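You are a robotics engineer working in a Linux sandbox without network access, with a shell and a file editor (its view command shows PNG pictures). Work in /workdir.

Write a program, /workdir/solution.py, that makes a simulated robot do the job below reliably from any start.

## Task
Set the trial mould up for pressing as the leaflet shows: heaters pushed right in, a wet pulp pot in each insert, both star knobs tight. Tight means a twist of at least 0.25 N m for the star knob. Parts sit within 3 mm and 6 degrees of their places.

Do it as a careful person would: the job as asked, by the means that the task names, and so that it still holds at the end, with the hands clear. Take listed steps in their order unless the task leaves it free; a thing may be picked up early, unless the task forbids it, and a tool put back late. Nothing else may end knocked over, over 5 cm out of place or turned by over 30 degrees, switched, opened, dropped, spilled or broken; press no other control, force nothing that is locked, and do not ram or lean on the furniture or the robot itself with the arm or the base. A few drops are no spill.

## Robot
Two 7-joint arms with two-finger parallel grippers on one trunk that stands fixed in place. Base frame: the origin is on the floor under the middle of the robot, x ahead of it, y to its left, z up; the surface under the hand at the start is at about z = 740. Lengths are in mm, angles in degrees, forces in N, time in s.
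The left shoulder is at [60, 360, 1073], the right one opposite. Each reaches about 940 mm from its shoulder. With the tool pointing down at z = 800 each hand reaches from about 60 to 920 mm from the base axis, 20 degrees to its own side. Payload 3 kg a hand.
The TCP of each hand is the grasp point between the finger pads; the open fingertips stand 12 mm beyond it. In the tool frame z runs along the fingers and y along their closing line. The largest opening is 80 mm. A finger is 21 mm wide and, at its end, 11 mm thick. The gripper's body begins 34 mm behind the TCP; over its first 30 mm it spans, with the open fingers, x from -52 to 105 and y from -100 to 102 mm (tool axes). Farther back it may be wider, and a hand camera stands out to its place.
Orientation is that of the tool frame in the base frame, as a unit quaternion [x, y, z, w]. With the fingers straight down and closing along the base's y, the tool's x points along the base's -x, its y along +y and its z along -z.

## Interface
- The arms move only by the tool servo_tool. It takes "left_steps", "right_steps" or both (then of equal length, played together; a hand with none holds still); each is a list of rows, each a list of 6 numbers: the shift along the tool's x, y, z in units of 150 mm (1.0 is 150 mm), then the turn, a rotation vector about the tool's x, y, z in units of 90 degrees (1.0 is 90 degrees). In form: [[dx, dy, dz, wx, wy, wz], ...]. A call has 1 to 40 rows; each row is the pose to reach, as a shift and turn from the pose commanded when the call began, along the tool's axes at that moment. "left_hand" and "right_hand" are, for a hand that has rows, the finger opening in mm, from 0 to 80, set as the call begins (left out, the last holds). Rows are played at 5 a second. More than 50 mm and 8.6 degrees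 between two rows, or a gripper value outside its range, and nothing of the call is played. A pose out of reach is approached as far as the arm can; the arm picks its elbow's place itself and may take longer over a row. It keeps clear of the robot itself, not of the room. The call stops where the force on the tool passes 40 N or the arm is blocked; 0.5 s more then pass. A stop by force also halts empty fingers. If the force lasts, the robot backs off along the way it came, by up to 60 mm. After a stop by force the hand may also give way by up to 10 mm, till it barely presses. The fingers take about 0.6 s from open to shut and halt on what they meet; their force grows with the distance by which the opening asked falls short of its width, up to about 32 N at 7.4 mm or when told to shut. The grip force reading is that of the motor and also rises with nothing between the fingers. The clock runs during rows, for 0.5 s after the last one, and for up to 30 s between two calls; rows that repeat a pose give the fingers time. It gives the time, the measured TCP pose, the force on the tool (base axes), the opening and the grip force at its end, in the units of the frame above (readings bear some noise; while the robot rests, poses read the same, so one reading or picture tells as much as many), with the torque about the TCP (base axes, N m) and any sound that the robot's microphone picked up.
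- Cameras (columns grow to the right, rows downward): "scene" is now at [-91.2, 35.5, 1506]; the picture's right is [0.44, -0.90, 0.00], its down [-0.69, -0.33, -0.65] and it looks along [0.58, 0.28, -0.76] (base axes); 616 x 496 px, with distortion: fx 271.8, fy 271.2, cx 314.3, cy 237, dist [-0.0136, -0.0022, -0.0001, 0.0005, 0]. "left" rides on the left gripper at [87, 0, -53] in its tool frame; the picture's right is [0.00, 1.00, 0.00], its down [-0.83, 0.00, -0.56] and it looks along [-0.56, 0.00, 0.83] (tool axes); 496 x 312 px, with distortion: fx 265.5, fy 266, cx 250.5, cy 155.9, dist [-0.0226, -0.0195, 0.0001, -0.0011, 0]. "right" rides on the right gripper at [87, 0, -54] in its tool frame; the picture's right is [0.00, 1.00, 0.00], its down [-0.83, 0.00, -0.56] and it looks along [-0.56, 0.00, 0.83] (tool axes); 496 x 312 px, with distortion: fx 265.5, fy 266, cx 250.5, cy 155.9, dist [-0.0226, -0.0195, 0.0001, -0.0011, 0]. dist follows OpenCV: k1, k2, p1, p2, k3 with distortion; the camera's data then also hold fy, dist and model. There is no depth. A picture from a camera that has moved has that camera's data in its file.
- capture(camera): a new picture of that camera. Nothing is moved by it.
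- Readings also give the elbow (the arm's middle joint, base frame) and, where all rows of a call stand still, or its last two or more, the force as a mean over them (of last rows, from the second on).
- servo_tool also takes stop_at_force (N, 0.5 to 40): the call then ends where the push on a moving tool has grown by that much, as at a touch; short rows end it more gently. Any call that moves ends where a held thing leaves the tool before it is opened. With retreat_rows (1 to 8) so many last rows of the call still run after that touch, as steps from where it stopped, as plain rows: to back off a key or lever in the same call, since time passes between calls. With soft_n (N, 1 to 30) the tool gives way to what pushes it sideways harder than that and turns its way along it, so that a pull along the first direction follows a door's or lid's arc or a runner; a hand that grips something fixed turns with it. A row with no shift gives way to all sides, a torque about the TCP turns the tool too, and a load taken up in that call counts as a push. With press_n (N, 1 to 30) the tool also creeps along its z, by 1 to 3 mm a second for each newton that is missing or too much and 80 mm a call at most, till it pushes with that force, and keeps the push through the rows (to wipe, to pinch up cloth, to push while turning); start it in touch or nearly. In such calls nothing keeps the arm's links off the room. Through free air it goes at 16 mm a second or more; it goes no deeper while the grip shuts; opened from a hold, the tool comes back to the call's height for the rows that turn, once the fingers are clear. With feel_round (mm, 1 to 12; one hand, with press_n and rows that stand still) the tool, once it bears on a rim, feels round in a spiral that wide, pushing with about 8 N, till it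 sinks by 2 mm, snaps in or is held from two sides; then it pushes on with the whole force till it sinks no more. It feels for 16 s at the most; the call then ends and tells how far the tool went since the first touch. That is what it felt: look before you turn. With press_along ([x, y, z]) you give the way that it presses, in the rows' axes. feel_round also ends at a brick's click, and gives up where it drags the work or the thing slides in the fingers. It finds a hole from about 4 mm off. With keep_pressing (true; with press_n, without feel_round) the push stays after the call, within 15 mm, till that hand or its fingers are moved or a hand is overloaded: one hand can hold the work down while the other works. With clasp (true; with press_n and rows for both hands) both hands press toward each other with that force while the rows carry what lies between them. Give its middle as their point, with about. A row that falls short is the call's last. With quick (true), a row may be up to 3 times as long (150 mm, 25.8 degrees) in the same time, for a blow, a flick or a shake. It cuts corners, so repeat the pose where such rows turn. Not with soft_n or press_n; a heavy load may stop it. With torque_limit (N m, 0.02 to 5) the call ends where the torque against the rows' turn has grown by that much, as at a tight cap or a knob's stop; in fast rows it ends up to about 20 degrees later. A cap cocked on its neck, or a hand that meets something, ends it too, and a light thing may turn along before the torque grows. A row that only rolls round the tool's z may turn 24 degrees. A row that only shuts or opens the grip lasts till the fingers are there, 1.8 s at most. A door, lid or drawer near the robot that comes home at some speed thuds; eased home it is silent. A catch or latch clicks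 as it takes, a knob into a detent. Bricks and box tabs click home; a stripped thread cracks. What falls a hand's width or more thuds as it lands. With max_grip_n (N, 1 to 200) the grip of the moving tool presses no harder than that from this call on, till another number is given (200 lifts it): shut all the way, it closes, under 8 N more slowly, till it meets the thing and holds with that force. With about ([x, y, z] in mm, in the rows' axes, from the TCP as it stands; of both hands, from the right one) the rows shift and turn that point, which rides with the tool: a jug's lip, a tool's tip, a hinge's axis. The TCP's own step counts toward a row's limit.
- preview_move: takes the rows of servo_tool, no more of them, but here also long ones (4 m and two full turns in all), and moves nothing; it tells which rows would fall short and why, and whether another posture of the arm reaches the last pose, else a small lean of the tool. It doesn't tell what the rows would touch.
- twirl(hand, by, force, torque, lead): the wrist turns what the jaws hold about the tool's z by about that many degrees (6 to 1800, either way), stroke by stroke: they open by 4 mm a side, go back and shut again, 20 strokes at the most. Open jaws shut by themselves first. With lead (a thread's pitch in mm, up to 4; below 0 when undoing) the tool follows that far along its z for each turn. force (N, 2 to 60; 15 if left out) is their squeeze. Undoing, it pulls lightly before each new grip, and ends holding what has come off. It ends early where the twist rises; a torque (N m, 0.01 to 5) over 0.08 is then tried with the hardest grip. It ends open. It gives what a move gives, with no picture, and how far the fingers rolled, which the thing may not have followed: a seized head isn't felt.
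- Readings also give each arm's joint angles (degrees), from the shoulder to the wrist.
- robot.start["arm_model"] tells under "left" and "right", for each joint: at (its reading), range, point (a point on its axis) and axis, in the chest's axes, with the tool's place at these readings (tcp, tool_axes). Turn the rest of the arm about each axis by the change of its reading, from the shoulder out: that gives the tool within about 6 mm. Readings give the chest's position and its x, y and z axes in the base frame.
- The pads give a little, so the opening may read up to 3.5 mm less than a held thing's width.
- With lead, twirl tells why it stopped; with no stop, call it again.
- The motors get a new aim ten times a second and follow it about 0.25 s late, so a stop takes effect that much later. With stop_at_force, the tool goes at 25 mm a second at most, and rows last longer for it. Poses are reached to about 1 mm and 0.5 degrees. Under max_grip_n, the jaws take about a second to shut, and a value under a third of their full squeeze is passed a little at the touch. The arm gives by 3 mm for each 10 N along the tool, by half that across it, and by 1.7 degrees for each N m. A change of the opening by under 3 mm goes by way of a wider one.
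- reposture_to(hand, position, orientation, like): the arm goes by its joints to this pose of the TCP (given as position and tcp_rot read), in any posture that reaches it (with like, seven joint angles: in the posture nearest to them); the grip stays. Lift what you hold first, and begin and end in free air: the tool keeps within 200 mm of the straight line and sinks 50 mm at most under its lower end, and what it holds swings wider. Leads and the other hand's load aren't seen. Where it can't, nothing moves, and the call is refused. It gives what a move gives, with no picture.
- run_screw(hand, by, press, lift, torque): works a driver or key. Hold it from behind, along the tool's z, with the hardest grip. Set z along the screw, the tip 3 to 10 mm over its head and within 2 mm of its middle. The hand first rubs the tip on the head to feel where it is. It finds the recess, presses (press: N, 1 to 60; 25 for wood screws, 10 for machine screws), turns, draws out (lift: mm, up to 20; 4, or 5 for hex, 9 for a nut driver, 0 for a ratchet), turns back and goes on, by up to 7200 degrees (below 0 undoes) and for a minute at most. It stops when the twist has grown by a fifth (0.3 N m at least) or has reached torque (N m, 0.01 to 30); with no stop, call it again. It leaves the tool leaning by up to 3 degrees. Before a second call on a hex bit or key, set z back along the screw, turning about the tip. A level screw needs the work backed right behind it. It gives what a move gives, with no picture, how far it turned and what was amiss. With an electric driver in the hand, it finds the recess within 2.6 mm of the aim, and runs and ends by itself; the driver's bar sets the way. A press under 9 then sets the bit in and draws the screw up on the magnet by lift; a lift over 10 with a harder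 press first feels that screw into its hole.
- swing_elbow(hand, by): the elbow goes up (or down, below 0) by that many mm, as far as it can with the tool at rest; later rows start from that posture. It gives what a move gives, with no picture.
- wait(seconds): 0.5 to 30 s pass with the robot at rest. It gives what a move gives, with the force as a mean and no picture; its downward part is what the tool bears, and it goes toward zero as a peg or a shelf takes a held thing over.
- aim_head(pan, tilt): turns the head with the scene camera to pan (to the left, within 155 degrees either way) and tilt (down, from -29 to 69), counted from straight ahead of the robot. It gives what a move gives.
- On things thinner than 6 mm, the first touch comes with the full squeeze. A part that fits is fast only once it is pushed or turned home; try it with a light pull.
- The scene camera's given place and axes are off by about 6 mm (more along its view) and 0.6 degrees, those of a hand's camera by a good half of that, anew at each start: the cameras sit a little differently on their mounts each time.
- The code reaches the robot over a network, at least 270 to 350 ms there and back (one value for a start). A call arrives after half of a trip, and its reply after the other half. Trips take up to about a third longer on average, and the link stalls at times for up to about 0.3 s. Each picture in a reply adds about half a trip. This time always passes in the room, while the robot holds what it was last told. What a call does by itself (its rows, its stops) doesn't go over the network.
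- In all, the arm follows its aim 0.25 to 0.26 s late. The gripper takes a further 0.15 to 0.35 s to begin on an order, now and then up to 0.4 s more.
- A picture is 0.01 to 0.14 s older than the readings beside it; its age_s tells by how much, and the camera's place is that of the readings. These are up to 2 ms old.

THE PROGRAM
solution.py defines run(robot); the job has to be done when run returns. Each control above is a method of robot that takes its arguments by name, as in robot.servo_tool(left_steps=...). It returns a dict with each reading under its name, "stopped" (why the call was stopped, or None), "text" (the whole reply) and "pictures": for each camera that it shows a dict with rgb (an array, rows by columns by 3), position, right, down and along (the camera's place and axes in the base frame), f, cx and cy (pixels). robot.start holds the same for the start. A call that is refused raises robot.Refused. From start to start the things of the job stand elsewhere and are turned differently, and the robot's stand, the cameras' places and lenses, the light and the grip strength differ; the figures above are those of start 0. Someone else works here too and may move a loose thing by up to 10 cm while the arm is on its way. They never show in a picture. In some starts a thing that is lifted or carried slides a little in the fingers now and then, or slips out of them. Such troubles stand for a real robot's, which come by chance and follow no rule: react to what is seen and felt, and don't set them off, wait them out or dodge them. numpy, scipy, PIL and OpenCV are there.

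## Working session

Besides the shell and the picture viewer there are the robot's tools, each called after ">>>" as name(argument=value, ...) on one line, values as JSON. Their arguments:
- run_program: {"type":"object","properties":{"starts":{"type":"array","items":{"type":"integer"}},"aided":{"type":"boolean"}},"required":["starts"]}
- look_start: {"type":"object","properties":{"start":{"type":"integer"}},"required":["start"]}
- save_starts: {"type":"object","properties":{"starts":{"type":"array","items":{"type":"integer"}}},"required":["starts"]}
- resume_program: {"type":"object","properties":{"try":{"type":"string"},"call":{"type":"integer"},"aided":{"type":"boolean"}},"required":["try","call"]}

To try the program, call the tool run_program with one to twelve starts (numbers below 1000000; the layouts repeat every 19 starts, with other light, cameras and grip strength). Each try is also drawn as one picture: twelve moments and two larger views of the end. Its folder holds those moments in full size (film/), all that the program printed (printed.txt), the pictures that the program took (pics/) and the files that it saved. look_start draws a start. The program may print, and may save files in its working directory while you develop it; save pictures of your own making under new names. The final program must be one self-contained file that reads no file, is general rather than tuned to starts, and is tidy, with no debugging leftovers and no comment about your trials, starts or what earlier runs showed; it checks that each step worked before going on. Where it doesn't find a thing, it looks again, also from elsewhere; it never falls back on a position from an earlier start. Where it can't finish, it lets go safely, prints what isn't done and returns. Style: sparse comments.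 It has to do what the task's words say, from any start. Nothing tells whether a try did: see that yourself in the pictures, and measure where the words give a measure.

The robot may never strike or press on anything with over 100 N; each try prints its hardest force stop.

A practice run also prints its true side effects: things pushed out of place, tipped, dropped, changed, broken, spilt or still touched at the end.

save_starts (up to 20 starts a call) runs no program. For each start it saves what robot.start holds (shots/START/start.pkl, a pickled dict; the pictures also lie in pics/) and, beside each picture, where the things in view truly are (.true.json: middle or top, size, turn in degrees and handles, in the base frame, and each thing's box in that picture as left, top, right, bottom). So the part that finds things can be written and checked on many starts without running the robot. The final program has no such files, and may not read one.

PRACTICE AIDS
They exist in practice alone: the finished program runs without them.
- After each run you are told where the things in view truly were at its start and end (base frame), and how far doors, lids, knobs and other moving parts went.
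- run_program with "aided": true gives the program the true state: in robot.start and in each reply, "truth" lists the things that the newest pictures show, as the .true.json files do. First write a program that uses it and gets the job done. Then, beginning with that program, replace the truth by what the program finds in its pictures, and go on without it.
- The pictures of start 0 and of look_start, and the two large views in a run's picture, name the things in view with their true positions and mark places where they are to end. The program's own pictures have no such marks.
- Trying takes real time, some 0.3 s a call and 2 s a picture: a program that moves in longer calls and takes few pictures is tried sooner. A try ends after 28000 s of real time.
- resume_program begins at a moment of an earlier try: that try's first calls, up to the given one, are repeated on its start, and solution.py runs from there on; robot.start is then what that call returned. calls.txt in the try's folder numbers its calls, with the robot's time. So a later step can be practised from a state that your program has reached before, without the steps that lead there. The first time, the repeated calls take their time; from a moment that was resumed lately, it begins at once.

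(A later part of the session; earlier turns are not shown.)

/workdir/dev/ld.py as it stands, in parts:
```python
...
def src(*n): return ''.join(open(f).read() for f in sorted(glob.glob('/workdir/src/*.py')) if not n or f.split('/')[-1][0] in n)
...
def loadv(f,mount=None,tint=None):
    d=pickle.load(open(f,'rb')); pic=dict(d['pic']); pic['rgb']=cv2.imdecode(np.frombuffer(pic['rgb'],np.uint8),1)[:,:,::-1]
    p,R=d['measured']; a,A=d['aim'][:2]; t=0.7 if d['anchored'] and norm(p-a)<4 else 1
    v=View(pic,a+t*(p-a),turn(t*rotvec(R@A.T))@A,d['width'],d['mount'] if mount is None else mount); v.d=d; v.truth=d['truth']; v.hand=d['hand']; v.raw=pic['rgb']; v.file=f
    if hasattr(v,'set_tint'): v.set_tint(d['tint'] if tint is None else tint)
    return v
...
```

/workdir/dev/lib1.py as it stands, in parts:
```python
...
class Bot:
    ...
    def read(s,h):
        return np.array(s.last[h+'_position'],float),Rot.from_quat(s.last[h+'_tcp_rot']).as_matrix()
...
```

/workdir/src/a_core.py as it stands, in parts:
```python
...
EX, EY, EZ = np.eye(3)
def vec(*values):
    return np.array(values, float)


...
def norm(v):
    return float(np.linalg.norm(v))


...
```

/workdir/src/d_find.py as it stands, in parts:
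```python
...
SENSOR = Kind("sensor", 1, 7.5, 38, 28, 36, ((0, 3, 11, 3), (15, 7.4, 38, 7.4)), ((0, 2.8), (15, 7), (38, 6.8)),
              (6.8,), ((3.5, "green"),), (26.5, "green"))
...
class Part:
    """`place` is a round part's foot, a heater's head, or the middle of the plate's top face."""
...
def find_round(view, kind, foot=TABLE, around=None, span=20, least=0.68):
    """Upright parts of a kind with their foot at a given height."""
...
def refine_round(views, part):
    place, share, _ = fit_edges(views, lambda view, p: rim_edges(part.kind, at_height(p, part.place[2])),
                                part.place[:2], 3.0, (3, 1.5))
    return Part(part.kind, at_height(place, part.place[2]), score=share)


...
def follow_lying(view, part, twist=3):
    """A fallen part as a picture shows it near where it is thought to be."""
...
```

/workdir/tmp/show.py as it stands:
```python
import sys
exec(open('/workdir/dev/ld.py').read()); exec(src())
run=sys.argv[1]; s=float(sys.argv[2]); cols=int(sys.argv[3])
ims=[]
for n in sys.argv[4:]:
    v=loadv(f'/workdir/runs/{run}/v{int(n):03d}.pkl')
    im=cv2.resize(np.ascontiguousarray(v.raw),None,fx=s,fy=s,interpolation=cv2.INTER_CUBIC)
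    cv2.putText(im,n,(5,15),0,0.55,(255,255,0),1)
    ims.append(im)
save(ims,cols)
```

```bash
cd /workdir; cat dev/lg.py; python3 dev/lg.py 046_start79 555 680 x | cut -c1-260
```

```text
import sys,re
L=open(f'/workdir/runs/{sys.argv[1]}/log.txt').read().split('\n')
t0,t1=float(sys.argv[2]),float(sys.argv[3]); t=0; x=len(sys.argv)>4
for l in L:
    m=re.match(r'  M ([\d.]+)',l)
    if m: t=float(m[1])
    if t0<=t<=t1 and 'survey<' not in l and not re.match(r'  P v\d+$',l) and not l.startswith(('leaflet','calib')) and (x or 'anchor<' not in l and not l.startswith(('base fit','plates'))):
        l=l.replace('play<','').replace('move<','').replace('<complete','').replace("stopped in row","row").replace("the force on the tool changed by as much as was asked; the commanded pose now li","TOUCH")
        if not x: l=re.sub(r' r \[.*?\]','',l); l=re.sub(r' T \[.*?\]','',l); l=re.sub(r' J \[.*?\]','',l); l=re.sub(r'(<\w+)(<\w+)+',r'\1',l); l=re.sub(r'(\d)\.0\b',r'\1',l)
        l=re.sub(r'\((left|right) hand\)','',l); l=re.sub(r'\s+',' ',l).replace('[ ','[').replace(' ]',']').replace(', ',' ').replace(' aim','')
        print(l[:330 if x else 170])
 M 556.2 l travel<present [604.5 261.3 900.] -90 0 0 d [-0. 1. 0.4] r [-0.1 -0.1 0.4] F [-0.1 0.6 -0.3] T [-0.03 -0.01 0.0] w 23.8 21.3 J [2 15 9 126 -4 38 -77] 
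 P v061 sleeve [605.0 260.0 888.0] y131 t0
base fit [604.03 151.76 -0.13 -0.4] 0.9 61
 M 558.0 l glide<present [604.5 261.6 885.5] -90 0 0 d [-0.2 0. 1.] r [-0.1 -0.1 -0.] F [0.7 -0.8 -0.1] T [0.0 -0.04 -0.01] w 23.8 21.0 J [2 17 8 127 -4 37 -77] 
 M 562.8 l touch<fit_upright<advance [604.5 261.6 814.5] -90 0 0 d [1.8 -1. 7.3] r [-0.1 -0.1 -0.] F [0.1 0.1 0.1] T [-0.03 -0.01 0.01] w 23.8 21.2 J [2 25 7 126 -6 29 -76] ['row 20 : the force on the tool changed by as much as was asked; the commanded pose no
 M 564.6 l set_fingers<release<fit_upright [604.5 261.6 821.8] -90 0 0 d [1.8 -1. 0.] r [-0.1 -0.1 -0.] F [-0.2 0.1 0.9] T [0.02 -0.02 -0.05] w 44.7 0.1 J [2 25 7 126 -6 29 -76] 
 M 566.2 l glide<rise [604.5 261.6 890.] -90 0 0 d [-0.8 -0.6 -1.1] r [-0.2 -0.1 -0.] F [1.0 0.5 0.1] T [0.03 0.0 -0.02] w 44.7 0.2 J [1 16 9 127 -4 37 -77] 
 M 567.2 l anchor<travel<view_base<inspect [604.5 261.6 890.] -90 0 0 d [-0.4 0.4 0.5] r [-0.2 -0.2 -0.3] F [0.0 0.0 -0.4] T [-0.02 0.0 0.0] w 44.7 0.1 J [1 16 9 127 -4 37 -77] 
 M 569.2 l travel<view_base [604.5 295.9 915.] -90 0 0 d [0.2 1. -0.4] r [-0.2 -0.1 -0.] F [0.1 0.9 -0.2] T [-0.02 0.02 0.01] w 79.7 0.0 J [-2 13 8 128 -3 40 -82] 
 P v062 sleeve [605.0 260.0 810.0] y132 t0
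base fit [605.39 151.03 -0.05 -0.58] 0.93 100
misplaced sleeve [array([0.78 0.29 0.])]
STEP 12 punch plate (0.0 0.0 838.0)
grasp left punch plate [638.47 646.41 772.21 -9.44 -0.8 0.86] 0 5
 M 574.1 l travel<pick [639.3 645.2 842.2] -9 -1 1 d [-0.4 -0.2 -0.4] r [-0.1 0.2 0.1] F [-0.7 -0.8 -0.5] T [-0.03 0.04 0.0] w 62.1 0.0 J [-15 35 -12 105 9 41 -40] 
 P v063 plate [640.0 647.0 760.0] y-10 t0
sight punch plate [640.03 645.86 778.42] [1.49 -0.44 -0.29] 0.93 [-9.47 -0.08 0.42]
grasp left punch plate [640.03 645.86 771.92 -9.47 -0. 0.] 0 4
 M 576.6 l pick<fetch [640. 645.9 827.9] -9 0 0 d [0.1 0.4 0.4] r [0.1 0.3 -0.] F [0.2 0.6 -1.3] T [0.02 0.0 -0.01] w 62.1 0.1 J [-16 37 -11 104 10 40 -42] 
 M 580.1 l touch<pick<fetch [640. 645.9 771.9] -9 0 0 d [0.3 0. -0.4] r [0.1 0.3 -0.] F [1.0 -0.3 0.2] T [0.04 -0.02 0.0] w 62.1 0.0 J [-17 43 -10 103 11 35 -42] 
 M 582.1 l grip<pick<fetch [640. 645.9 771.9] -9 0 0 d [-0. 0.1 -0.2] r [0. 0.2 0.1] F [-0.6 -0.7 2.1] T [-0.12 0.16 0.02] w 47.9 20.8 J [-17 43 -9 103 11 35 -42] 
 P v064 plate [640.0 646.0 760.0] y-9 t0
 M 589.9 l travel<present [604.7 151. 900.] -90 0 0 d [0.5 -0.8 0.] r [0. 0. 0.4] F [0.1 0.8 -4.6] T [0.0 0.01 -0.01] w 47.9 20.3 J [9 20 12 120 -6 41 -64] 
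 M 591.3 l glide<present [604.7 151. 867.3] -90 0 0 d [-0.3 0.4 -1.] r [0.1 0.1 -0.1] F [-0.2 -0.6 -5.3] T [0.01 -0.01 0.01] w 47.9 21.4 J [10 24 11 120 -8 37 -64] 
 M 594.4 l touch<fit_upright<advance [604.7 151. 824.3] -90 0 0 d [-0.1 -0.2 12.2] r [0.1 0.1 0.1] F [-0.6 -1.1 -2.9] T [0.1 0.03 0.14] w 47.9 21.2 J [10 27 11 120 -9 34 -63] ['row 12 : the force on the tool changed by as much as was asked; the commanded pose 
 M 596.0 l fit_upright<advance<persist [604.7 151. 836.5] -90 0 0 d [-0.1 -0.2 0.] r [0. 0. 0.1] F [-2.0 -2.0 5.4] T [-0.14 0.1 -0.05] w 47.9 21.0 J [10 27 11 120 -9 34 -63] 
 M 597.8 l touch<fit_upright<advance [604.6 150.8 824.3] -90 0 0 d [0. 0. 12.2] r [0. 0. -0.] F [-0.1 -0.7 -2.5] T [-0.14 -0.05 0.07] w 47.9 21.5 J [10 27 11 120 -9 34 -63] ['row 5 : TOUCH']
 M 602.7 l fit_upright<advance<persist [604.6 150.8 836.5] -90 -0 0 d [0.5 -0.4 -0.1] r [0. 0. -0.] F [0.2 0.0 -3.4] T [0.1 0.0 -0.02] w 47.9 20.9 J [10 27 11 120 -9 34 -63] ['the left tool went since the first touch: [0.5 -0.3 -0.1]' 'row 4 : it sank and bear
 M 604.6 l touch<fit_upright<advance [605.1 150.4 824.3] -90 0 0 d [0. -0.1 12.1] r [0. 0. 0.1] F [-0.3 -0.7 -3.2] T [-0.2 0.01 -0.07] w 47.9 21.6 J [10 27 11 120 -9 34 -63] ['row 5 : TOUCH']
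 M 610.7 l fit_upright<advance<persist [605.1 150.4 836.4] -90 -0 0 d [-0.7 -0.5 0.7] r [0. -0.2 -0.2] F [1.6 1.2 -5.8] T [0.0 -0.03 0.0] w 47.9 21.0 J [10 27 11 120 -9 34 -63] ['the left tool went since the first touch: [-1.1 0.2 -0.1]' 'row 4 : it sank and b
 M 612.6 l touch<fit_upright<advance [604.4 149.9 824.3] -90 -0 0 d [0.1 -0.1 12.8] r [-0. 0. 0.] F [0.2 0.2 -2.5] T [-0.11 -0.01 -0.05] w 47.9 21.5 J [10 27 11 120 -9 34 -63] ['row 5 : TOUCH']
SETBACK the punch plate doesn't go home
 M 614.1 l glide<rise [604.4 149.9 887.1] -90 -0 0 d [0.4 -0.7 1.] r [-0. 0. 0.] F [0.1 -0.4 -4.3] T [-0.01 0.03 0.02] w 47.9 21.1 J [9 21 13 120 -7 39 -64] 
set down punch plate [760. 304. 772.35 -90.16 0. 0.] [760. 303.97 779.] -90.1620816292231 0.0
 M 615.5 l anchor<travel<set_down<free_hands [604.4 149.9 887.1] -90 -0 0 d [-0.7 -0.5 0.] r [-0. 0. 0.] F [-1.1 -0.2 -4.2] T [-0.01 0.02 0.0] w 47.9 21.3 J [9 21 12 120 -7 39 -64] 
 M 619.7 l travel<set_down [760. 304. 790.3] -90 0 0 d [1. 0.1 0.4] r [-0. -0.2 0.] F [-0.3 0.1 -4.0] T [-0.01 -0.02 -0.01] w 47.9 20.7 J [-2 49 8 88 -8 43 -81] 
 M 621.5 l touch<set_down<free_hands [760. 304. 766.3] -90 0 0 d [0.7 1. 12.4] r [-0. -0.2 0.] F [0.1 -0.4 -3.6] T [0.11 -0.02 0.0] w 47.9 20.7 J [-2 50 8 88 -9 42 -81] ['row 5 : TOUCH']
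 M 623.3 l set_fingers<release<set_down [760. 304. 778.7] -90 0 0 d [0.6 1. -0.1] r [0.1 -0.1 0.] F [-0.2 0.6 -1.6] T [0.02 0.0 -0.01] w 61.8 0.1 J [-2 50 8 88 -9 42 -81] 
 M 624.9 l glide<set_down [760. 304. 826.7] -90 0 0 d [0.7 -0.6 -0.2] r [0.1 -0.1 0.] F [0.2 -0.6 -1.2] T [-0.01 -0.01 -0.02] w 61.8 0.1 J [-2 45 8 89 -8 46 -81] 
 M 625.9 l anchor<travel<park<survey [760. 304. 826.7] -90 0 0 d [0.7 -0.6 -0.3] r [0.1 -0.1 0.] F [0.6 -0.6 0.6] T [0.03 0.0 0.01] w 61.8 0.0 J [-2 45 8 89 -8 46 -81] 
 M 631.2 l travel<park [392. 650. 980.] -0 0 0 d [-0.4 -0.7 0.5] r [0.1 0.1 0.2] F [-0.5 -0.4 0.4] T [0.01 -0.02 -0.02] w 61.8 0.0 J [-24 -11 -17 146 -5 45 -38] 
 P v068 cradle [498.0 -123.0 752.0] y-78 t0
 P v069 e rest [670.0 450.0 758.0] y-90 t0
 P v072 insert [605.0 150.0 800.0] y-73 t0 lp pot [605.0 86.0 810.0] y-95 t0 insert [605.0 86.0 800.0] y-81 t0 lp pot [605.0 150.0 810.0] y-69 t0 d base [605.0 150.0 794.0] y-90 t0
base fit [604.46 149.3 0.31 -0.45] 0.88 410
plates [(array([760. 304. 778.]) np.float64(0.92) array([-90. -0. 0.])) (array([760. 304. 778.]) np.float64(0.92) array([-90. -0. 0.]))]
BENCH [604.46 149.3 0.] 0.3 [('r knob' [626.0 -294.0 740.0] 0 0 0) ('r knob' [672.0 -104.0 740.0] 0 0 0) (' plate' [760.0 304.0 778.0] -90 0 0)]
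STEP 12 punch plate (0.0 0.0 838.0)
```

```bash
cd /workdir; python3 dev/lg.py 046_start77 295 360 x | cut -c1-260; cat runs/047_start79/log.txt | cut -c1-250
```

```text
 M 295.1 l set_fingers<release<fit_upright [566.5 169.8 808.6] -90 0 0 d [1. 0.6 0.] r [-0. -0. 0.] F [0.3 -0.6 -0.4] T [-0.01 0.01 0.0] w 35.9 0.1 J [6 26 14 128 -13 26 -60] 
 M 296.9 l glide<rise [566.5 169.8 890.] -90 0 0 d [0.1 1.2 -1.7] r [-0. -0. 0.] F [0.0 -0.6 -0.2] T [0.01 -0.01 -0.01] w 35.9 0.0 J [3 15 17 129 -7 36 -64] 
 M 298.1 l anchor<travel<view_base<inspect [566.5 169.8 890.] -90 0 0 d [0.4 0.1 0.6] r [-0. -0. 0.] F [-0.2 0.5 -0.4] T [0.01 0.0 0.0] w 35.9 0.0 J [3 15 17 129 -7 36 -64] 
 M 300.4 l travel<view_base [604.2 203.5 915.] -90 0 0 d [0. -0.4 -1.9] r [-0.2 -0.2 -0.2] F [-0.4 0.9 -0.1] T [-0.01 -0.01 0.0] w 80.2 0.0 J [0 16 16 124 -6 41 -70] 
 P v033 heater [577.0 200.0 764.0] y-90 t90 d base [605.0 200.0 794.0] y-90 t0
base fit [604.34 201.27 -0.01 -0.01] 0.86 121
misplaced sensor [array([0.49 1.35 0.])]
STEP 4 insert (0.0 -64.0 780.0)
grasp left insert [461.07 431.91 770. -90. -0. 0.] 0 2
 M 307.6 l travel<pick [461.1 431.9 818.] -90 0 0 d [-1. 0.6 0.9] r [0.2 -0.2 -0.] F [0.9 0.4 0.6] T [0.01 0.02 0.01] w 71.9 0.0 J [-20 9 8 154 -6 16 -96] 
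 P v034 insert [461.0 432.0 760.0] y-23 t0
sight insert [460.13 432.96 740.] [-0.94 1.05 0.] 0.99 [0. 0. 0.]
grasp left insert [460.13 432.96 770. -90. -0. 0.] 0 1
 M 310.2 l pick<fetch [460.1 433. 808.4] -90 0 0 d [0.1 -0.1 0.7] r [0.2 -0.2 -0.] F [0.7 -0.4 0.1] T [0.01 -0.01 0.02] w 71.9 0.1 J [-19 11 7 154 -7 14 -95] 
 M 312.9 l touch<pick<fetch [460.1 433. 770.] -90 0 0 d [0.8 -0.7 -0.3] r [0.2 -0.2 -0.] F [1.3 -0.8 0.4] T [-0.01 0.01 0.01] w 71.9 0.1 J [-16 19 4 152 -10 9 -92] 
 M 315.0 l grip<pick<fetch [460.1 433. 770.] -90 0 0 d [0.3 -0.8 -0.3] r [0. 0. -0.] F [-1.0 0.4 1.8] T [0.0 0.09 0.02] w 51.7 30.6 J [-17 19 5 152 -10 9 -93] 
 P v035 insert [460.0 432.0 760.0] y-23 t0
 M 321.2 l travel<present [604.3 136.3 900.] -90 0 0 d [0.3 0.9 0.4] r [-0.1 -0.1 -0.1] F [-0.1 -0.3 -4.6] T [-0.04 -0.02 -0.01] w 51.3 30.0 J [5 21 17 119 -9 42 -61] 
 P v036 insert [605.0 136.0 884.0] y-27 t0 heater [577.0 136.0 764.0] y-90 t90
base fit [604.61 201.38 -0.07 -0.26] 0.85 53
 M 323.9 l glide<present [604.4 136.4 830.8] -90 0 0 d [1. 0.2 0.3] r [-0.1 -0.1 -0.] F [-0.5 1.1 -5.4] T [0.01 0.02 -0.06] w 51.3 29.6 J [7 29 15 118 -13 34 -59] 
 M 326.0 l touch<fit_upright<advance [604.4 136.4 802.8] -90 0 0 d [0.1 0.3 12.6] r [-0.1 -0.1 -0.] F [-0.1 0.6 -2.3] T [0.01 0.01 0.03] w 51.8 29.5 J [8 31 14 118 -14 32 -58] ['row 6 : TOUCH']
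 M 327.7 l fit_upright<advance<persist [604.4 136.4 815.4] -90 0 0 d [0.1 0.3 0.] r [-0.1 -0.1 -0.] F [0.0 1.9 6.4] T [0.04 0.25 0.01] w 51.8 29.1 J [8 31 14 118 -14 32 -58] 
 M 329.1 l touch<fit_upright<advance [604.5 136.7 802.8] -90 0 0 d [-0.1 0.1 12.6] r [0. 0. -0.] F [-0.8 0.6 -1.9] T [0.02 -0.05 -0.03] w 51.8 29.6 J [8 31 14 118 -14 32 -58] ['row 3 : TOUCH']
 M 334.6 l fit_upright<advance<persist [604.5 136.7 815.4] -90 0 0 d [0.3 0.4 1.4] r [0.2 0.4 2.3] F [0.4 -0.1 -0.7] T [-0.02 -0.08 0.01] w 51.8 29.4 J [8 31 14 118 -13 33 -56] ['the left tool went since the first touch: [1.1 0.3 -0.2]' 'row 4 : it sank and be
 M 336.0 l touch<fit_upright<advance [604.8 137.1 802.8] -88 -0 -0 d [0. 0. 14.] r [-0. 0. 0.] F [-0.4 0.5 -2.7] T [0.0 -0.02 0.02] w 51.8 30.1 J [8 31 14 118 -13 33 -56] ['row 3 : TOUCH']
 M 340.8 l fit_upright<advance<persist [604.8 137.1 816.8] -88 -0 -0 d [-1. 0.8 -1.4] r [-0.3 -0.5 1.] F [1.3 -0.8 -2.9] T [0.04 -0.03 0.04] w 51.8 29.5 J [8 31 14 118 -13 32 -56] ['the left tool went since the first touch: [-1.6 0.5 0.0]' 'row 4 : it sank and
 M 342.3 l touch<fit_upright<advance [603.8 137.9 802.8] -87 0 0 d [0. -0.2 12.4] r [-0. 0.2 -0.] F [0.6 -1.0 -2.8] T [0.05 0.03 0.02] w 51.8 29.0 J [8 31 14 118 -13 32 -56] ['row 3 : TOUCH']
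SETBACK the insert doesn't go home
 M 343.8 l glide<rise [603.8 137.9 865.2] -87 0 0 d [-0.1 0.7 0.2] r [-0. 0.2 -0.] F [0.2 -0.3 -4.9] T [-0.02 -0.01 0.01] w 51.8 29.4 J [6 25 16 119 -11 37 -58] 
set down insert [456. 400. 769.79 -86.76 0. 0.] [455.97 400.53 740.] -86.75900731674224 0.0
 M 345.6 l anchor<travel<set_down<free_hands [603.8 137.9 865.2] -87 0 0 d [-0.7 -1.4 0.5] r [0. -0. -0.] F [0.4 -0.5 -5.4] T [-0.01 -0.01 0.01] w 51.8 29.3 J [6 25 16 119 -11 37 -58] 
 M 350.6 l travel<set_down [456. 400. 787.8] -87 0 0 d [0.1 0.5 -0.9] r [0.1 -0.1 -0.] F [-0.6 0.7 -5.4] T [-0.02 0.02 -0.02] w 51.8 29.0 J [-16 15 8 155 -11 10 -84] 
 M 352.5 l touch<set_down<free_hands [456. 400. 763.8] -87 0 0 d [-0.4 0.3 12.9] r [0.1 -0.1 -0.] F [0.1 0.9 -3.6] T [-0.02 0.01 -0.02] w 51.8 29.8 J [-14 17 6 154 -12 9 -83] ['row 5 : TOUCH']
 M 354.4 l set_fingers<release<set_down [456. 400. 776.7] -87 0 0 d [-0.4 0.3 0.] r [0.1 -0.1 -0.] F [0.7 0.3 0.1] T [0.0 0.02 -0.02] w 66.7 0.0 J [-14 17 6 154 -12 9 -83] 
 M 356.0 l glide<set_down [456. 400. 824.7] -87 0 0 d [-1. 0.3 -0.7] r [0.2 -0.1 -0.2] F [0.3 0.4 -0.1] T [-0.01 0.0 0.01] w 66.7 0.1 J [-19 7 12 156 -6 16 -88] 
 M 357.1 l anchor<travel<park<survey [456. 400. 824.7] -87 0 0 d [-0.9 0.3 -0.4] r [0.1 -0.1 -0.] F [-0.8 0.0 -0.2] T [0.0 0.01 -0.03] w 66.7 0.1 J [-19 7 12 156 -6 16 -88] 
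  M 582.7 l play aim [605.3 150.9 836.4] -90 0 0 d [ 0.   0.4 -0.2] r [ 0.1 -0.2 -0.3] F [-2.8, -0.3, 6.8] T [0.15, 0.12, 0.01] w 47.9 20.9 J [11, 27, 10, 120, -8, 34, -64] 
  M 584.6 l play<touch aim [605.3 151.3 824.4] -90 0 0 d [-0.1  0.  11.8] r [-0.   0.   0.1] F [-0.3, -0.9, -2.1] T [-0.13, 0.01, -0.01] w 47.9 21.2 J [11, 27, 10, 120, -8, 33, -64] ['stopped in row 5 (left hand): the force on the tool changed by as 
  M 588.4 l play aim [605.3 151.3 836.2] -90 0 0 d [ 0.  -0.1 -0.3] r [-0.1  0.1 -0. ] F [-1.9, -1.7, 4.0] T [0.14, 0.07, 0.13] w 47.9 21.3 J [10, 27, 10, 120, -8, 33, -64] 
  M 590.1 l play<touch aim [605.3 151.2 824.2] -90 0 0 d [-0.2  0.1 11.7] r [0.  0.  0.1] F [0.2, -0.5, -1.9] T [0.13, 0.03, 0.17] w 47.9 21.7 J [10, 27, 10, 120, -8, 33, -64] ['stopped in row 4 (left hand): the force on the tool changed by as much a
  M 593.9 l play aim [605.3 151.2 835.9] -90 0 0 d [-0.6 -0.2  0.9] r [ 0.1 -0.1  0. ] F [-2.1, 1.0, 4.9] T [-0.15, 0.0, 0.02] w 47.9 20.9 J [10, 27, 10, 120, -9, 34, -63] 
  M 595.5 l play<touch aim [604.7 151.  823.9] -90 0 0 d [-0.1  0.  12.9] r [0.1 0.1 0.1] F [0.4, 0.4, -2.4] T [0.01, -0.01, 0.03] w 47.9 21.0 J [10, 27, 10, 120, -9, 34, -63] ['stopped in row 4 (left hand): the force on the tool changed by as much a
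```

```bash
cd /workdir; grep -n "SETBACK\|^STEP\|^grasp\|^sight\|^set down\|^BENCH" runs/046_start82/log.txt | cut -c1-230 | head -90; cat dev/ld.py; cat dev/show.py; cat tmp/t5.py
```

```text
32:BENCH [603.05 350.08   0.  ] 0.1 [('heater', [435.0, 24.0, 764.0], 14, 0, 0), ('heater', [421.0, 81.0, 764.0], 16, 0, 0), ('heater', [407.0, 137.0, 764.0], 14, 0, 0), ('sensor', [754.0, -113.0, 740.0], 0, 0, 0), ('insert', [476
33:STEP 0 heater (-63.0, 64.0, 764.0)
34:grasp left pot [492.46 410.68 771.   -10.    -0.     0.  ] 0 5
38:sight pot [494.89 411.67 740.  ] [2.43 0.99 0.  ] 0.96 [0. 0. 0.]
39:grasp left pot [494.89 411.67 771.   -10.    -0.     0.  ] 0 5
44:set down pot [728.   384.   770.72 -10.     0.     0.  ] [727.58 384.07 740.  ] -10.0 0.0
50:grasp left heater [434.57  24.24 767.5   13.72   0.     0.  ] 0 11
54:sight heater [434.99  24.76 763.99] [ 0.42  0.52 -0.01] 0.65 [13.65  0.02  0.  ]
55:grasp left heater [434.99  24.76 767.49  13.65  -0.     0.  ] 0 9
80:STEP 1 heater (-63.0, 0.0, 764.0)
82:grasp left heater [407.88 136.82 767.49  13.74  -0.04   0.  ] 0 10
85:sight heater [408.58 136.56 763.99] [ 0.7  -0.27  0.  ] 0.62 [13.57  0.02  0.  ]
86:grasp left heater [408.58 136.56 767.49  13.57  -0.     0.  ] 0 10
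114:STEP 2 heater (-63.0, -64.0, 764.0)
116:grasp left heater [422.18  80.75 767.5   13.91  -0.01   0.  ] 0 2
119:sight heater [422.04  80.12 763.99] [-0.14 -0.64 -0.  ] 0.63 [13.88  0.02  0.  ]
120:grasp left heater [422.04  80.12 767.49  13.88  -0.     0.  ] 0 1
145:STEP 3 sensor (-38.0, -32.0, 781.0)
146:grasp left sensor [ 753.8  -112.79  768.    -10.     24.      0.  ] 24 39
153:SETBACK the sensor isn't where it was
184:BENCH [603.06 349.7    0.  ] -0.0 [('sensor', [753.0, -112.0, 740.0], 0, 0, 0), ('insert', [476.0, 691.0, 740.0], 0, 0, 0), ('insert', [423.0, 789.0, 740.0], 0, 0, 0), ('insert', [417.0, 541.0, 740.0], 0, 0, 0), ('pot', [726.0
185:STEP 3 sensor (-38.0, -32.0, 781.0)
202:grasp left sensor [ 753.03 -111.75  768.    -10.     24.      0.  ] 24 41
209:SETBACK the sensor isn't where it was
241:BENCH [603.15 349.96   0.  ] 0.0 [('sensor', [754.0, -110.0, 740.0], 0, 0, 0), ('insert', [416.0, 541.0, 740.0], 0, 0, 0), ('insert', [423.0, 787.0, 740.0], 0, 0, 0), ('insert', [476.0, 686.0, 740.0], 0, 0, 0), ('pot', [726.0,
242:STEP 3 sensor (-38.0, -32.0, 781.0)
258:grasp left sensor [ 753.82 -110.42  768.     -0.     24.      0.  ] 24 40
265:sight sensor [ 755.17 -112.62  740.  ] [ 1.35 -2.21  0.  ] 0.9 [0. 0. 0.]
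266:grasp left sensor [ 755.17 -112.62  768.    -10.     24.      0.  ] 24 46
273:SETBACK the sensor isn't where it was
305:BENCH [602.39 349.65   0.  ] -0.1 [('sensor', [753.0, -113.0, 740.0], 0, 0, 0), ('insert', [476.0, 691.0, 740.0], 0, 0, 0), ('insert', [416.0, 538.0, 740.0], 0, 0, 0), ('insert', [422.0, 785.0, 740.0], 0, 0, 0), ('pot', [575.0
306:STEP 3 sensor (-38.0, -32.0, 781.0)
322:grasp left sensor [ 753.39 -112.77  768.    -10.     24.      0.  ] 24 40
329:SETBACK the sensor isn't where it was
361:BENCH [603.52 349.72   0.  ] -0.0 [('sensor', [756.0, -112.0, 740.0], 0, 0, 0), ('insert', [476.0, 689.0, 740.0], 0, 0, 0), ('insert', [423.0, 787.0, 740.0], 0, 0, 0), ('insert', [417.0, 539.0, 740.0], 0, 0, 0), ('pot', [610.0
362:STEP 3 sensor (-38.0, -32.0, 781.0)
379:grasp left sensor [ 755.58 -112.34  768.    -40.     24.      0.  ] 24 42
382:sight sensor [ 753.54 -108.25  740.  ] [-2.04  4.09  0.  ] 0.79 [0. 0. 0.]
383:grasp left sensor [ 753.54 -108.25  768.    -40.     24.      0.  ] 24 54
405:STEP 4 insert (0.0, -64.0, 780.0)
406:grasp left insert [417.35 539.18 770.   -90.    -0.     0.  ] 0 2
410:sight insert [418.76 541.69 740.  ] [1.41 2.52 0.  ] 0.99 [0. 0. 0.]
411:grasp left insert [418.76 541.69 770.   -90.    -0.     0.  ] 0 3
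428:STEP 5 insert (0.0, 0.0, 780.0)
429:grasp left insert [475.85 689.18 770.   -90.    -0.     0.  ] 0 3
432:sight insert [478.57 691.27 740.  ] [2.72 2.09 0.  ] 0.99 [0. 0. 0.]
433:grasp left insert [478.57 691.27 770.   -90.    -0.     0.  ] 0 3
452:STEP 6 insert (0.0, 64.0, 780.0)
453:grasp left insert [423.35 786.68 770.   -90.    -0.     0.  ] 0 3
456:sight insert [424.78 790.12 740.  ] [1.43 3.45 0.  ] 0.98 [0. 0. 0.]
457:grasp left insert [424.78 790.12 770.   -90.    -0.     0.  ] 0 4
474:STEP 7 pot (0.0, -64.0, 794.0)
475:grasp left pot [576.77 707.6  771.   -90.    -0.     0.  ] 0 2
478:sight pot [577.36 707.65 740.  ] [0.6  0.05 0.  ] 0.94 [0. 0. 0.]
479:grasp left pot [577.36 707.65 771.   -90.    -0.     0.  ] 0 1
496:STEP 8 pot (0.0, 0.0, 794.0)
497:grasp left pot [610.43 792.37 771.   -90.    -0.     0.  ] 0 3
500:sight pot [613.22 794.94 740.  ] [2.79 2.57 0.  ] 0.94 [0. 0. 0.]
501:grasp left pot [613.22 794.94 771.   -90.    -0.     0.  ] 0 6
518:STEP 9 pot (0.0, 64.0, 794.0)
519:grasp left pot [ 723.19  382.44  771.   -170.     -0.      0.  ] 0 6
522:sight pot [729.39 384.82 740.  ] [6.2  2.39 0.  ] 0.93 [0. 0. 0.]
523:grasp left pot [ 729.39  384.82  771.   -180.     -0.      0.  ] 0 22
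526:sight pot [730.04 384.23 740.  ] [ 0.65 -0.59  0.  ] 0.92 [0. 0. 0.]
527:grasp left pot [ 730.04  384.23  771.   -180.     -0.      0.  ] 0 13
544:STEP 10 sleeve (0.0, -110.0, 792.0)
545:grasp left sleeve [ 470.43 -160.37  770.    -90.     -0.      0.  ] 0 4
548:sight sleeve [ 472.2  -159.46  740.  ] [1.77 0.92 0.  ] 0.98 [0. 0. 0.]
549:grasp left sleeve [ 472.2  -159.46  770.    -90.     -0.      0.  ] 0 2
555:SETBACK the sleeve slipped from the fingers
588:BENCH [603.17 349.98   0.  ] 0.1 [('sleeve', [485.0, -118.0, 740.0], 0, 0, 0), ('sleeve', [785.0, 338.0, 740.0], 0, 0, 0), ('r knob', [640.0, -19.0, 740.0], 0, 0, 0), ('r knob', [743.0, 42.0, 740.0], 0, 0, 0), (' plate', [718.
589:STEP 10 sleeve (0.0, -110.0, 792.0)
605:grasp left sleeve [ 485.43 -117.73  770.    -90.     -0.      0.  ] 0 3
608:sight sleeve [ 489.03 -114.96  740.  ] [3.59 2.77 0.  ] 0.97 [0. 0. 0.]
609:grasp left sleeve [ 489.03 -114.96  770.    -90.     -0.      0.  ] 0 5
626:STEP 11 sleeve (0.0, 110.0, 792.0)
627:grasp left sleeve [785.38 338.17 770.     0.    12.     0.  ] 12 78
630:sight sleeve [787.61 339.02 740.  ] [2.23 0.85 0.  ] 0.93 [0. 0. 0.]
631:grasp left sleeve [787.61 339.02 770.     0.    12.     0.  ] 12 84
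636:set down sleeve [ 680.    144.    770.49 -180.     12.      0.  ] [680.63 144.   740.  ] 180.0 0.0
638:SETBACK the sleeve slipped from the fingers
671:BENCH [603.05 349.63   0.  ] -0.1 [('sleeve', [739.0, 408.0, 740.0], 0, 0, 0), ('r knob', [640.0, -21.0, 740.0], 0, 0, 0), ('r knob', [744.0, 41.0, 740.0], 0, 0, 0), (' plate', [719.0, 687.0, 786.0], -86, 0, 1)]
672:STEP 11 sleeve (0.0, 110.0, 792.0)
688:grasp left sleeve [739.45 407.78 770.   -40.    -0.     0.  ] 0 134
692:sight sleeve [752.94 390.18 752.19] [ 13.5  -17.6   12.19] 0.92 [299.59  90.01   0.  ]
693:SETBACK the sleeve is out of reach
725:BENCH [602.73 350.01   0.  ] -0.0 [('sleeve', [736.0, 414.0, 740.0], 0, 0, 0), ('r knob', [641.0, -20.0, 740.0], 0, 0, 0), ('r knob', [744.0, 42.0, 740.0], 0, 0, 0), (' plate', [719.0, 686.0, 786.0], -86, 0, 1)]
726:STEP 11 sleeve (0.0, 110.0, 792.0)
743:grasp left sleeve [736.21 414.42 770.   -60.    -0.     0.  ] 0 41
747:sight sleeve [753.9  389.85 752.2 ] [ 17.69 -24.57  12.2 ] 0.94 [299.3  90.    0. ]
import pickle,sys,glob,time
def src(*n): return ''.join(open(f).read() for f in sorted(glob.glob('/workdir/src/*.py')) if not n or f.split('/')[-1][0] in n)
class _D:
    def log(s,*a):
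        if VERB: print(*a)
VERB=False
DBG=_D()
def loadv(f,mount=None,tint=None):
    d=pickle.load(open(f,'rb')); pic=dict(d['pic']); pic['rgb']=cv2.imdecode(np.frombuffer(pic['rgb'],np.uint8),1)[:,:,::-1]
    p,R=d['measured']; a,A=d['aim'][:2]; t=0.7 if d['anchored'] and norm(p-a)<4 else 1
    v=View(pic,a+t*(p-a),turn(t*rotvec(R@A.T))@A,d['width'],d['mount'] if mount is None else mount); v.d=d; v.truth=d['truth']; v.hand=d['hand']; v.raw=pic['rgb']; v.file=f
    if hasattr(v,'set_tint'): v.set_tint(d['tint'] if tint is None else tint)
    return v
def draw(v,P,s=3,col=(255,0,0),im=None):
    if im is None: im=cv2.resize(np.ascontiguousarray(v.raw),None,fx=s,fy=s,interpolation=cv2.INTER_CUBIC)
    for u in v.project(P): cv2.circle(im,tuple(np.round((np.clip(u,-99,999)+.5)*s*16-8).astype(int).tolist()),16,col,-1,cv2.LINE_AA,4)
    return im
def save(ims,cols=2,out='/workdir/tmp/m.png'):
    H=max(i.shape[0] for i in ims); W=max(i.shape[1] for i in ims); M=np.zeros(((len(ims)+cols-1)//cols*H,cols*W,3),np.uint8)
    for k,im in enumerate(ims): M[k//cols*H:k//cols*H+im.shape[0],k%cols*W:k%cols*W+im.shape[1]]=im
    cv2.imwrite(out,M[:,:,::-1])
def survey(run,n=12):
    V=[loadv(f,NOMINAL_MOUNT) for f in sorted(glob.glob(f'/workdir/runs/{run}/v*.pkl'))[:n]]
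    for h in('left','right'):
        W=[v for v in V if v.hand==h]; m=calibrate(W)
        for v in W: v.place(m)
        t=table_tint(W)
        for v in W: v.set_tint(t); v.mount=m; v.tint=t
    T=[]
    for v in V:
        for t in v.truth or []:
            if not any(t['name']==u['name'] and norm(vec(*t['centre'])-u['centre'])<6 for u in T): T.append(t)
    return V,T
def cached(run):
    import os
    f=f'/workdir/tmp/sv_{run}.pkl'
    if not os.path.exists(f): pickle.dump(survey(run),open(f,'wb'))
    return pickle.load(open(f,'rb'))
import sys
exec(open('/workdir/dev/ld.py').read()); exec(src())
ims=[]
for a in sys.argv[3:]:
    r,n=a.split(':'); v=loadv(glob.glob(f'/workdir/runs/{r.split("_")[0]}_start{r.split("_")[1]}/v{int(n):03d}.pkl')[0])
    s=float(sys.argv[1]); im=cv2.resize(np.ascontiguousarray(v.raw),None,fx=s,fy=s,interpolation=cv2.INTER_CUBIC)
    cv2.putText(im,a,(5,15),0,0.55,(255,255,0),1); ims.append(im)
save(ims,int(sys.argv[2]))
import sys
exec(open('/workdir/dev/ld.py').read()); exec(src())
class R:
    class Refused(Exception): pass
    start={'left_position':[392,650,980],'left_tcp_rot':[0,1,0,0],'left_joint angles':[0]*7,'left_gripper_width':80,'right_position':[400,-500,980],'right_tcp_rot':[0,1,0,0],'right_joint angles':[0]*7,'right_gripper_width':80}
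np.set_printoptions(precision=0,suppress=True,linewidth=200)
V=[loadv(f'/workdir/runs/040_start58/v{n:03d}.pkl') for n in range(105,117)]
j=Job(R); j.bench.base=Base(vec(604,200,0),0); j.base.fitted=[(k,s) for k in SEATS for s in SEATS[k]][:-1]
print(j.bench.locate_base(V)); j.bench.rebuild(V)
for p in j.bench.parts:
    t=time.time(); c,arm,g=j.best_grasp([p]); print(p.kind.name,p.place,round(c),arm and arm.name,g and g.pose,g and g.level,round(time.time()-t,2), clearance(j.bench.cloud(p),g.pose,hand_boxes(g.opening)),clearance(j.bench.cloud(p,False),g.pose,hand_boxes(g.opening)))
```

View /workdir/runs/046_start82/film.png

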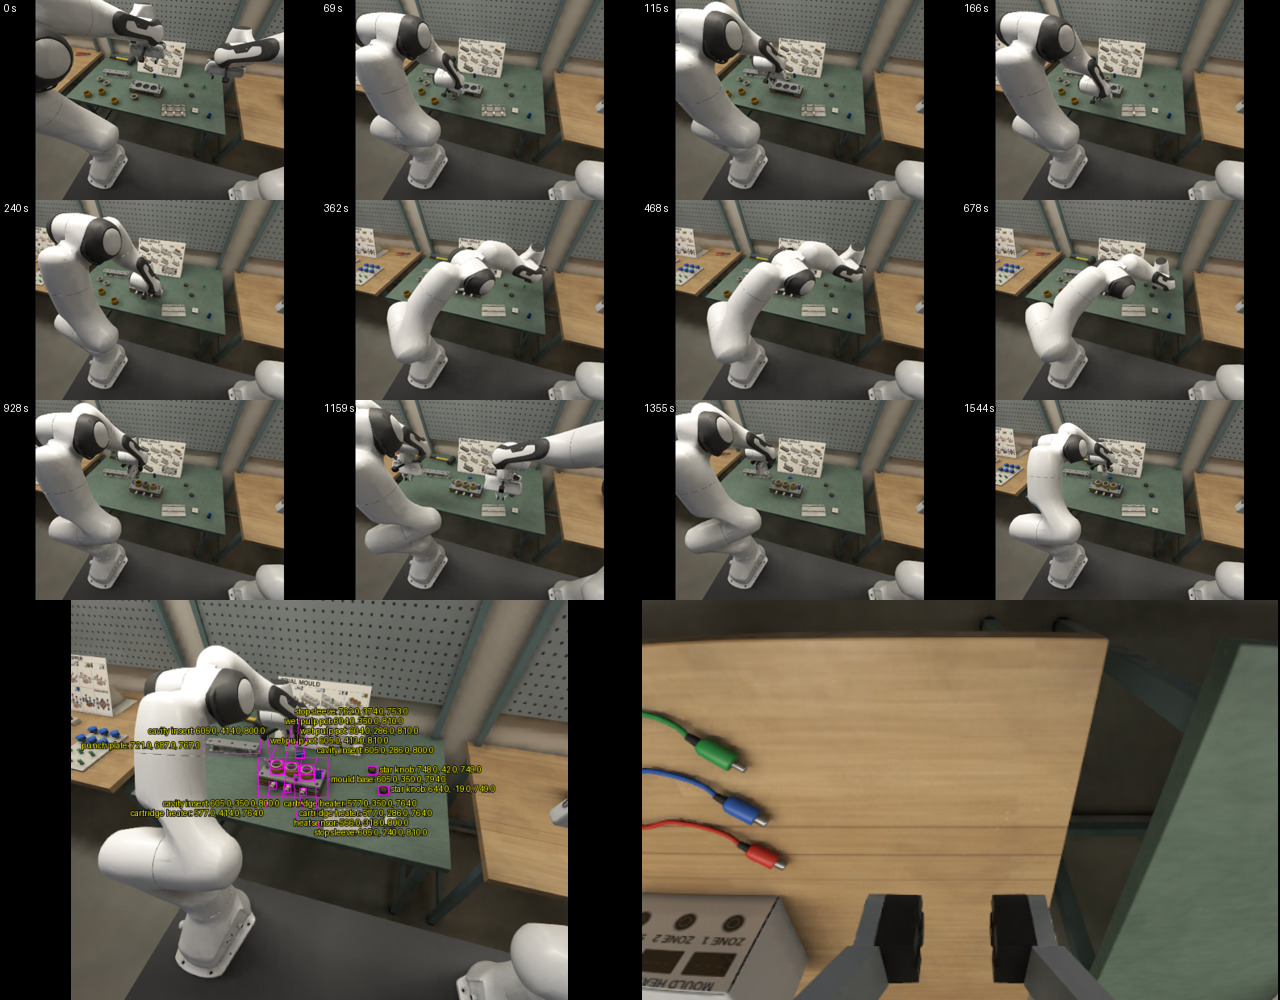

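```bash
cd /workdir; sed -n '146,153p;202,209p;258,273p;322,329p;379,384p;688,693p' runs/046_start82/log.txt | grep -v "^  M" | cut -c1-200; python3 dev/show.py 1.3 3 046_82:27 046_82:28 046_82:56 046_82:57 046_82:58 046_82:42
```

```text
grasp left sensor [ 753.8  -112.79  768.    -10.     24.      0.  ] 24 39
  P v027 sensor [758.0, -111.0, 759.0] y-64 t0
lying sensor [(347, 0.29), (-6, 0.32), (190, 0.18), (155, 0.29)]
  P v028 sensor [758.0, -111.0, 759.0] y-64 t0
lying sensor [(167, 0.4), (350, 0.36), (176, 0.38), (-5, 0.3)]
SETBACK the sensor isn't where it was
grasp left sensor [ 753.03 -111.75  768.    -10.     24.      0.  ] 24 41
  P v044 sensor [758.0, -111.0, 759.0] y-64 t0
lying sensor [(352, 0.27), (-2, 0.23), (186, 0.29), (152, 0.19)]
  P v045 sensor [758.0, -111.0, 759.0] y-64 t0
lying sensor [(168, 0.39), (349, 0.33), (175, 0.37), (-1, 0.25)]
SETBACK the sensor isn't where it was
grasp left sensor [ 753.82 -110.42  768.     -0.     24.      0.  ] 24 40
  P v061 sensor [758.0, -111.0, 759.0] y-64 t0
lying sensor [(2, 0.29), (356, 0.32), (197, 0.25), (161, 0.2)]
  P v062 sensor [758.0, -111.0, 759.0] y-64 t0
sight sensor [ 755.17 -112.62  740.  ] [ 1.35 -2.21  0.  ] 0.9 [0. 0. 0.]
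grasp left sensor [ 755.17 -112.62  768.    -10.     24.      0.  ] 24 46
  P v063 sensor [758.0, -111.0, 759.0] y-64 t0
lying sensor [(347, 0.26), (-6, 0.27), (154, 0.3), (187, 0.26)]
  P v064 sensor [758.0, -111.0, 759.0] y-64 t0
lying sensor [(174, 0.42), (348, 0.25), (175, 0.42), (-6, 0.32)]
SETBACK the sensor isn't where it was
grasp left sensor [ 753.39 -112.77  768.    -10.     24.      0.  ] 24 40
  P v080 sensor [758.0, -111.0, 759.0] y-64 t0
lying sensor [(345, 0.25), (4, 0.18), (186, 0.28), (153, 0.16)]
  P v081 sensor [758.0, -111.0, 759.0] y-64 t0
lying sensor [(166, 0.39), (347, 0.38), (175, 0.39), (-2, 0.22)]
SETBACK the sensor isn't where it was
grasp left sensor [ 755.58 -112.34  768.    -40.     24.      0.  ] 24 42
  P v097 sensor [758.0, -111.0, 759.0] y-64 t0
sight sensor [ 753.54 -108.25  740.  ] [-2.04  4.09  0.  ] 0.79 [0. 0. 0.]
grasp left sensor [ 753.54 -108.25  768.    -40.     24.      0.  ] 24 54
grasp left sleeve [739.45 407.78 770.   -40.    -0.     0.  ] 0 134
  P v164 sleeve [762.0, 374.0, 753.0] y-150 t90
lying sleeve [(300, 0.92), (119, 0.86), (312, 0.57), (131, 0.59)]
sight sleeve [752.94 390.18 752.19] [ 13.5  -17.6   12.19] 0.92 [299.59  90.01   0.  ]
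SETBACK the sleeve is out of reach
```

View /workdir/tmp/m.png

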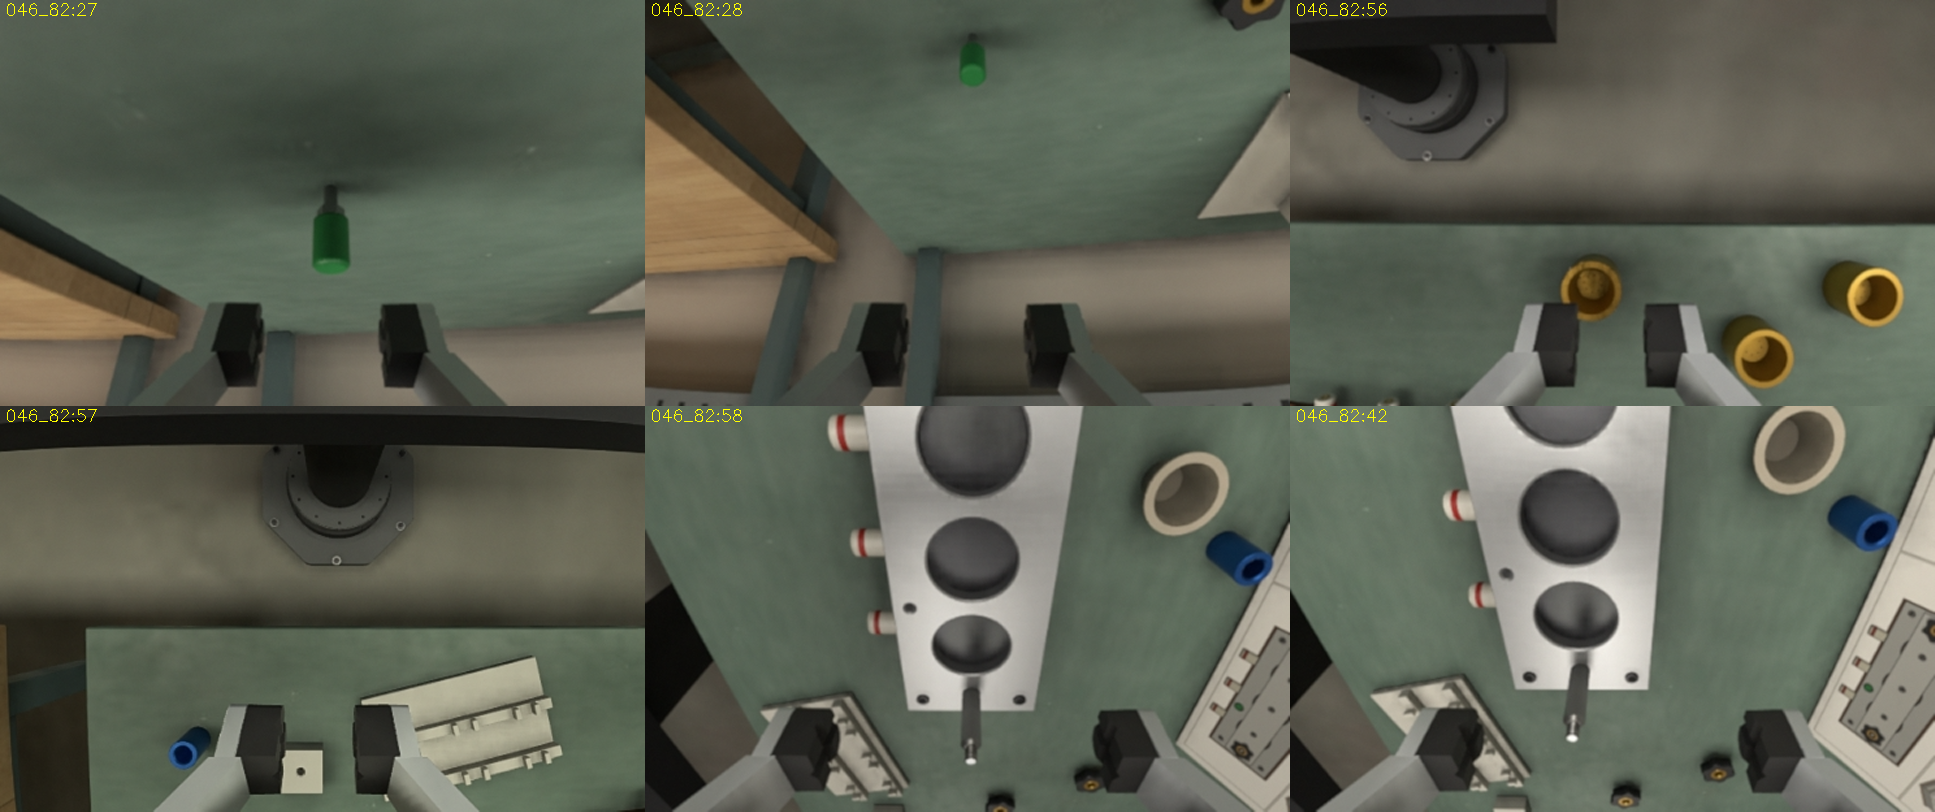

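```bash
cd /workdir; cat > tmp/t6.py <<'E'
import sys
exec(open('/workdir/dev/ld.py').read()); exec(src())
np.set_printoptions(precision=1,suppress=True,linewidth=200)
for n in (27,28,44,45,61,62,63,64,80,81,97):
    v=loadv(f'/workdir/runs/046_start82/v{n:03d}.pkl')
    p=Part(SENSOR,vec(753.5,-112.5,740))
    f=follow_lying(v,p)
    r=refine_round([v],f)
    d=v.eye-(p.place+38*EZ)
    print(n,f.place,round(f.score,2),f.pitch,'| rim',r.place,round(r.score,2),'elev',round(np.degrees(np.arcsin(d[2]/norm(d)))),[ (q.place,round(q.score,2)) for q in find_round(v,SENSOR,least=0.3)])
E
python3 tmp/t6.py
```

```text
27 [ 756.  -110.5  740. ] 0.68 -0.004155996897068586 | rim [ 753.9 -111.3  740. ] 0.55 elev 21 [(array([ 751.9, -109.3,  740. ]), 0.87), (array([ 719.9, -104.3,  740. ]), 0.32)]
28 [ 756.  -110.6  740. ] 0.71 -0.011906674300417251 | rim [ 755.8 -110.6  740. ] 0.91 elev 52 [(array([ 756. , -110.3,  740. ]), 0.92)]
44 [ 757.6 -111.2  740. ] 0.68 0.0003878740716250747 | rim [ 755. -110.  740.] 0.5 elev 22 [(array([ 753.7, -110.2,  740. ]), 0.85), (array([ 721.7, -105.2,  740. ]), 0.36)]
45 [ 755.6 -110.8  740. ] 0.72 -0.012375501432293278 | rim [ 755.4 -110.7  740. ] 0.91 elev 52 [(array([ 755.3, -110.9,  740. ]), 0.9)]
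61 [ 757.2 -111.5  740. ] 0.67 0.0036727860403216587 | rim [ 753.6 -112.   740. ] 0.64 elev 21 [(array([ 752.3, -111.3,  740. ]), 0.9), (array([ 720.3, -110.3,  740. ]), 0.35)]
62 [ 755.4 -112.5  740. ] 0.73 -0.015428570792291211 | rim [ 755.2 -112.6  740. ] 0.86 elev 53 [(array([ 755.7, -112.9,  740. ]), 0.9)]
63 [ 756.8 -110.5  740. ] 0.66 -0.004088882618993115 | rim [ 754.6 -109.1  740. ] 0.59 elev 21 [(array([ 751.8, -109.2,  740. ]), 0.84), (array([ 720.8, -104.2,  740. ]), 0.36)]
64 [ 755.2 -111.3  740. ] 0.7 -0.01205153988740235 | rim [ 755.1 -111.2  740. ] 0.95 elev 53 [(array([ 755.6, -110.9,  740. ]), 0.9)]
80 [ 757.4 -110.8  740. ] 0.67 0.0036583585719332113 | rim [ 755.3 -111.7  740. ] 0.55 elev 21 [(array([ 752.6, -109.6,  740. ]), 0.85), (array([ 721.6, -104.6,  740. ]), 0.36)]
81 [ 755.7 -110.8  740. ] 0.72 -0.011968066634033332 | rim [ 755.6 -110.9  740. ] 0.95 elev 52 [(array([ 756.3, -110.7,  740. ]), 0.91)]
97 [ 753.8 -108.2  740. ] 0.59 -0.008739094502214644 | rim [ 753.5 -108.2  740. ] 0.86 elev 22 [(array([ 753.4, -108.6,  740. ]), 0.79), (array([729.4, -88.6, 740. ]), 0.44)]
```

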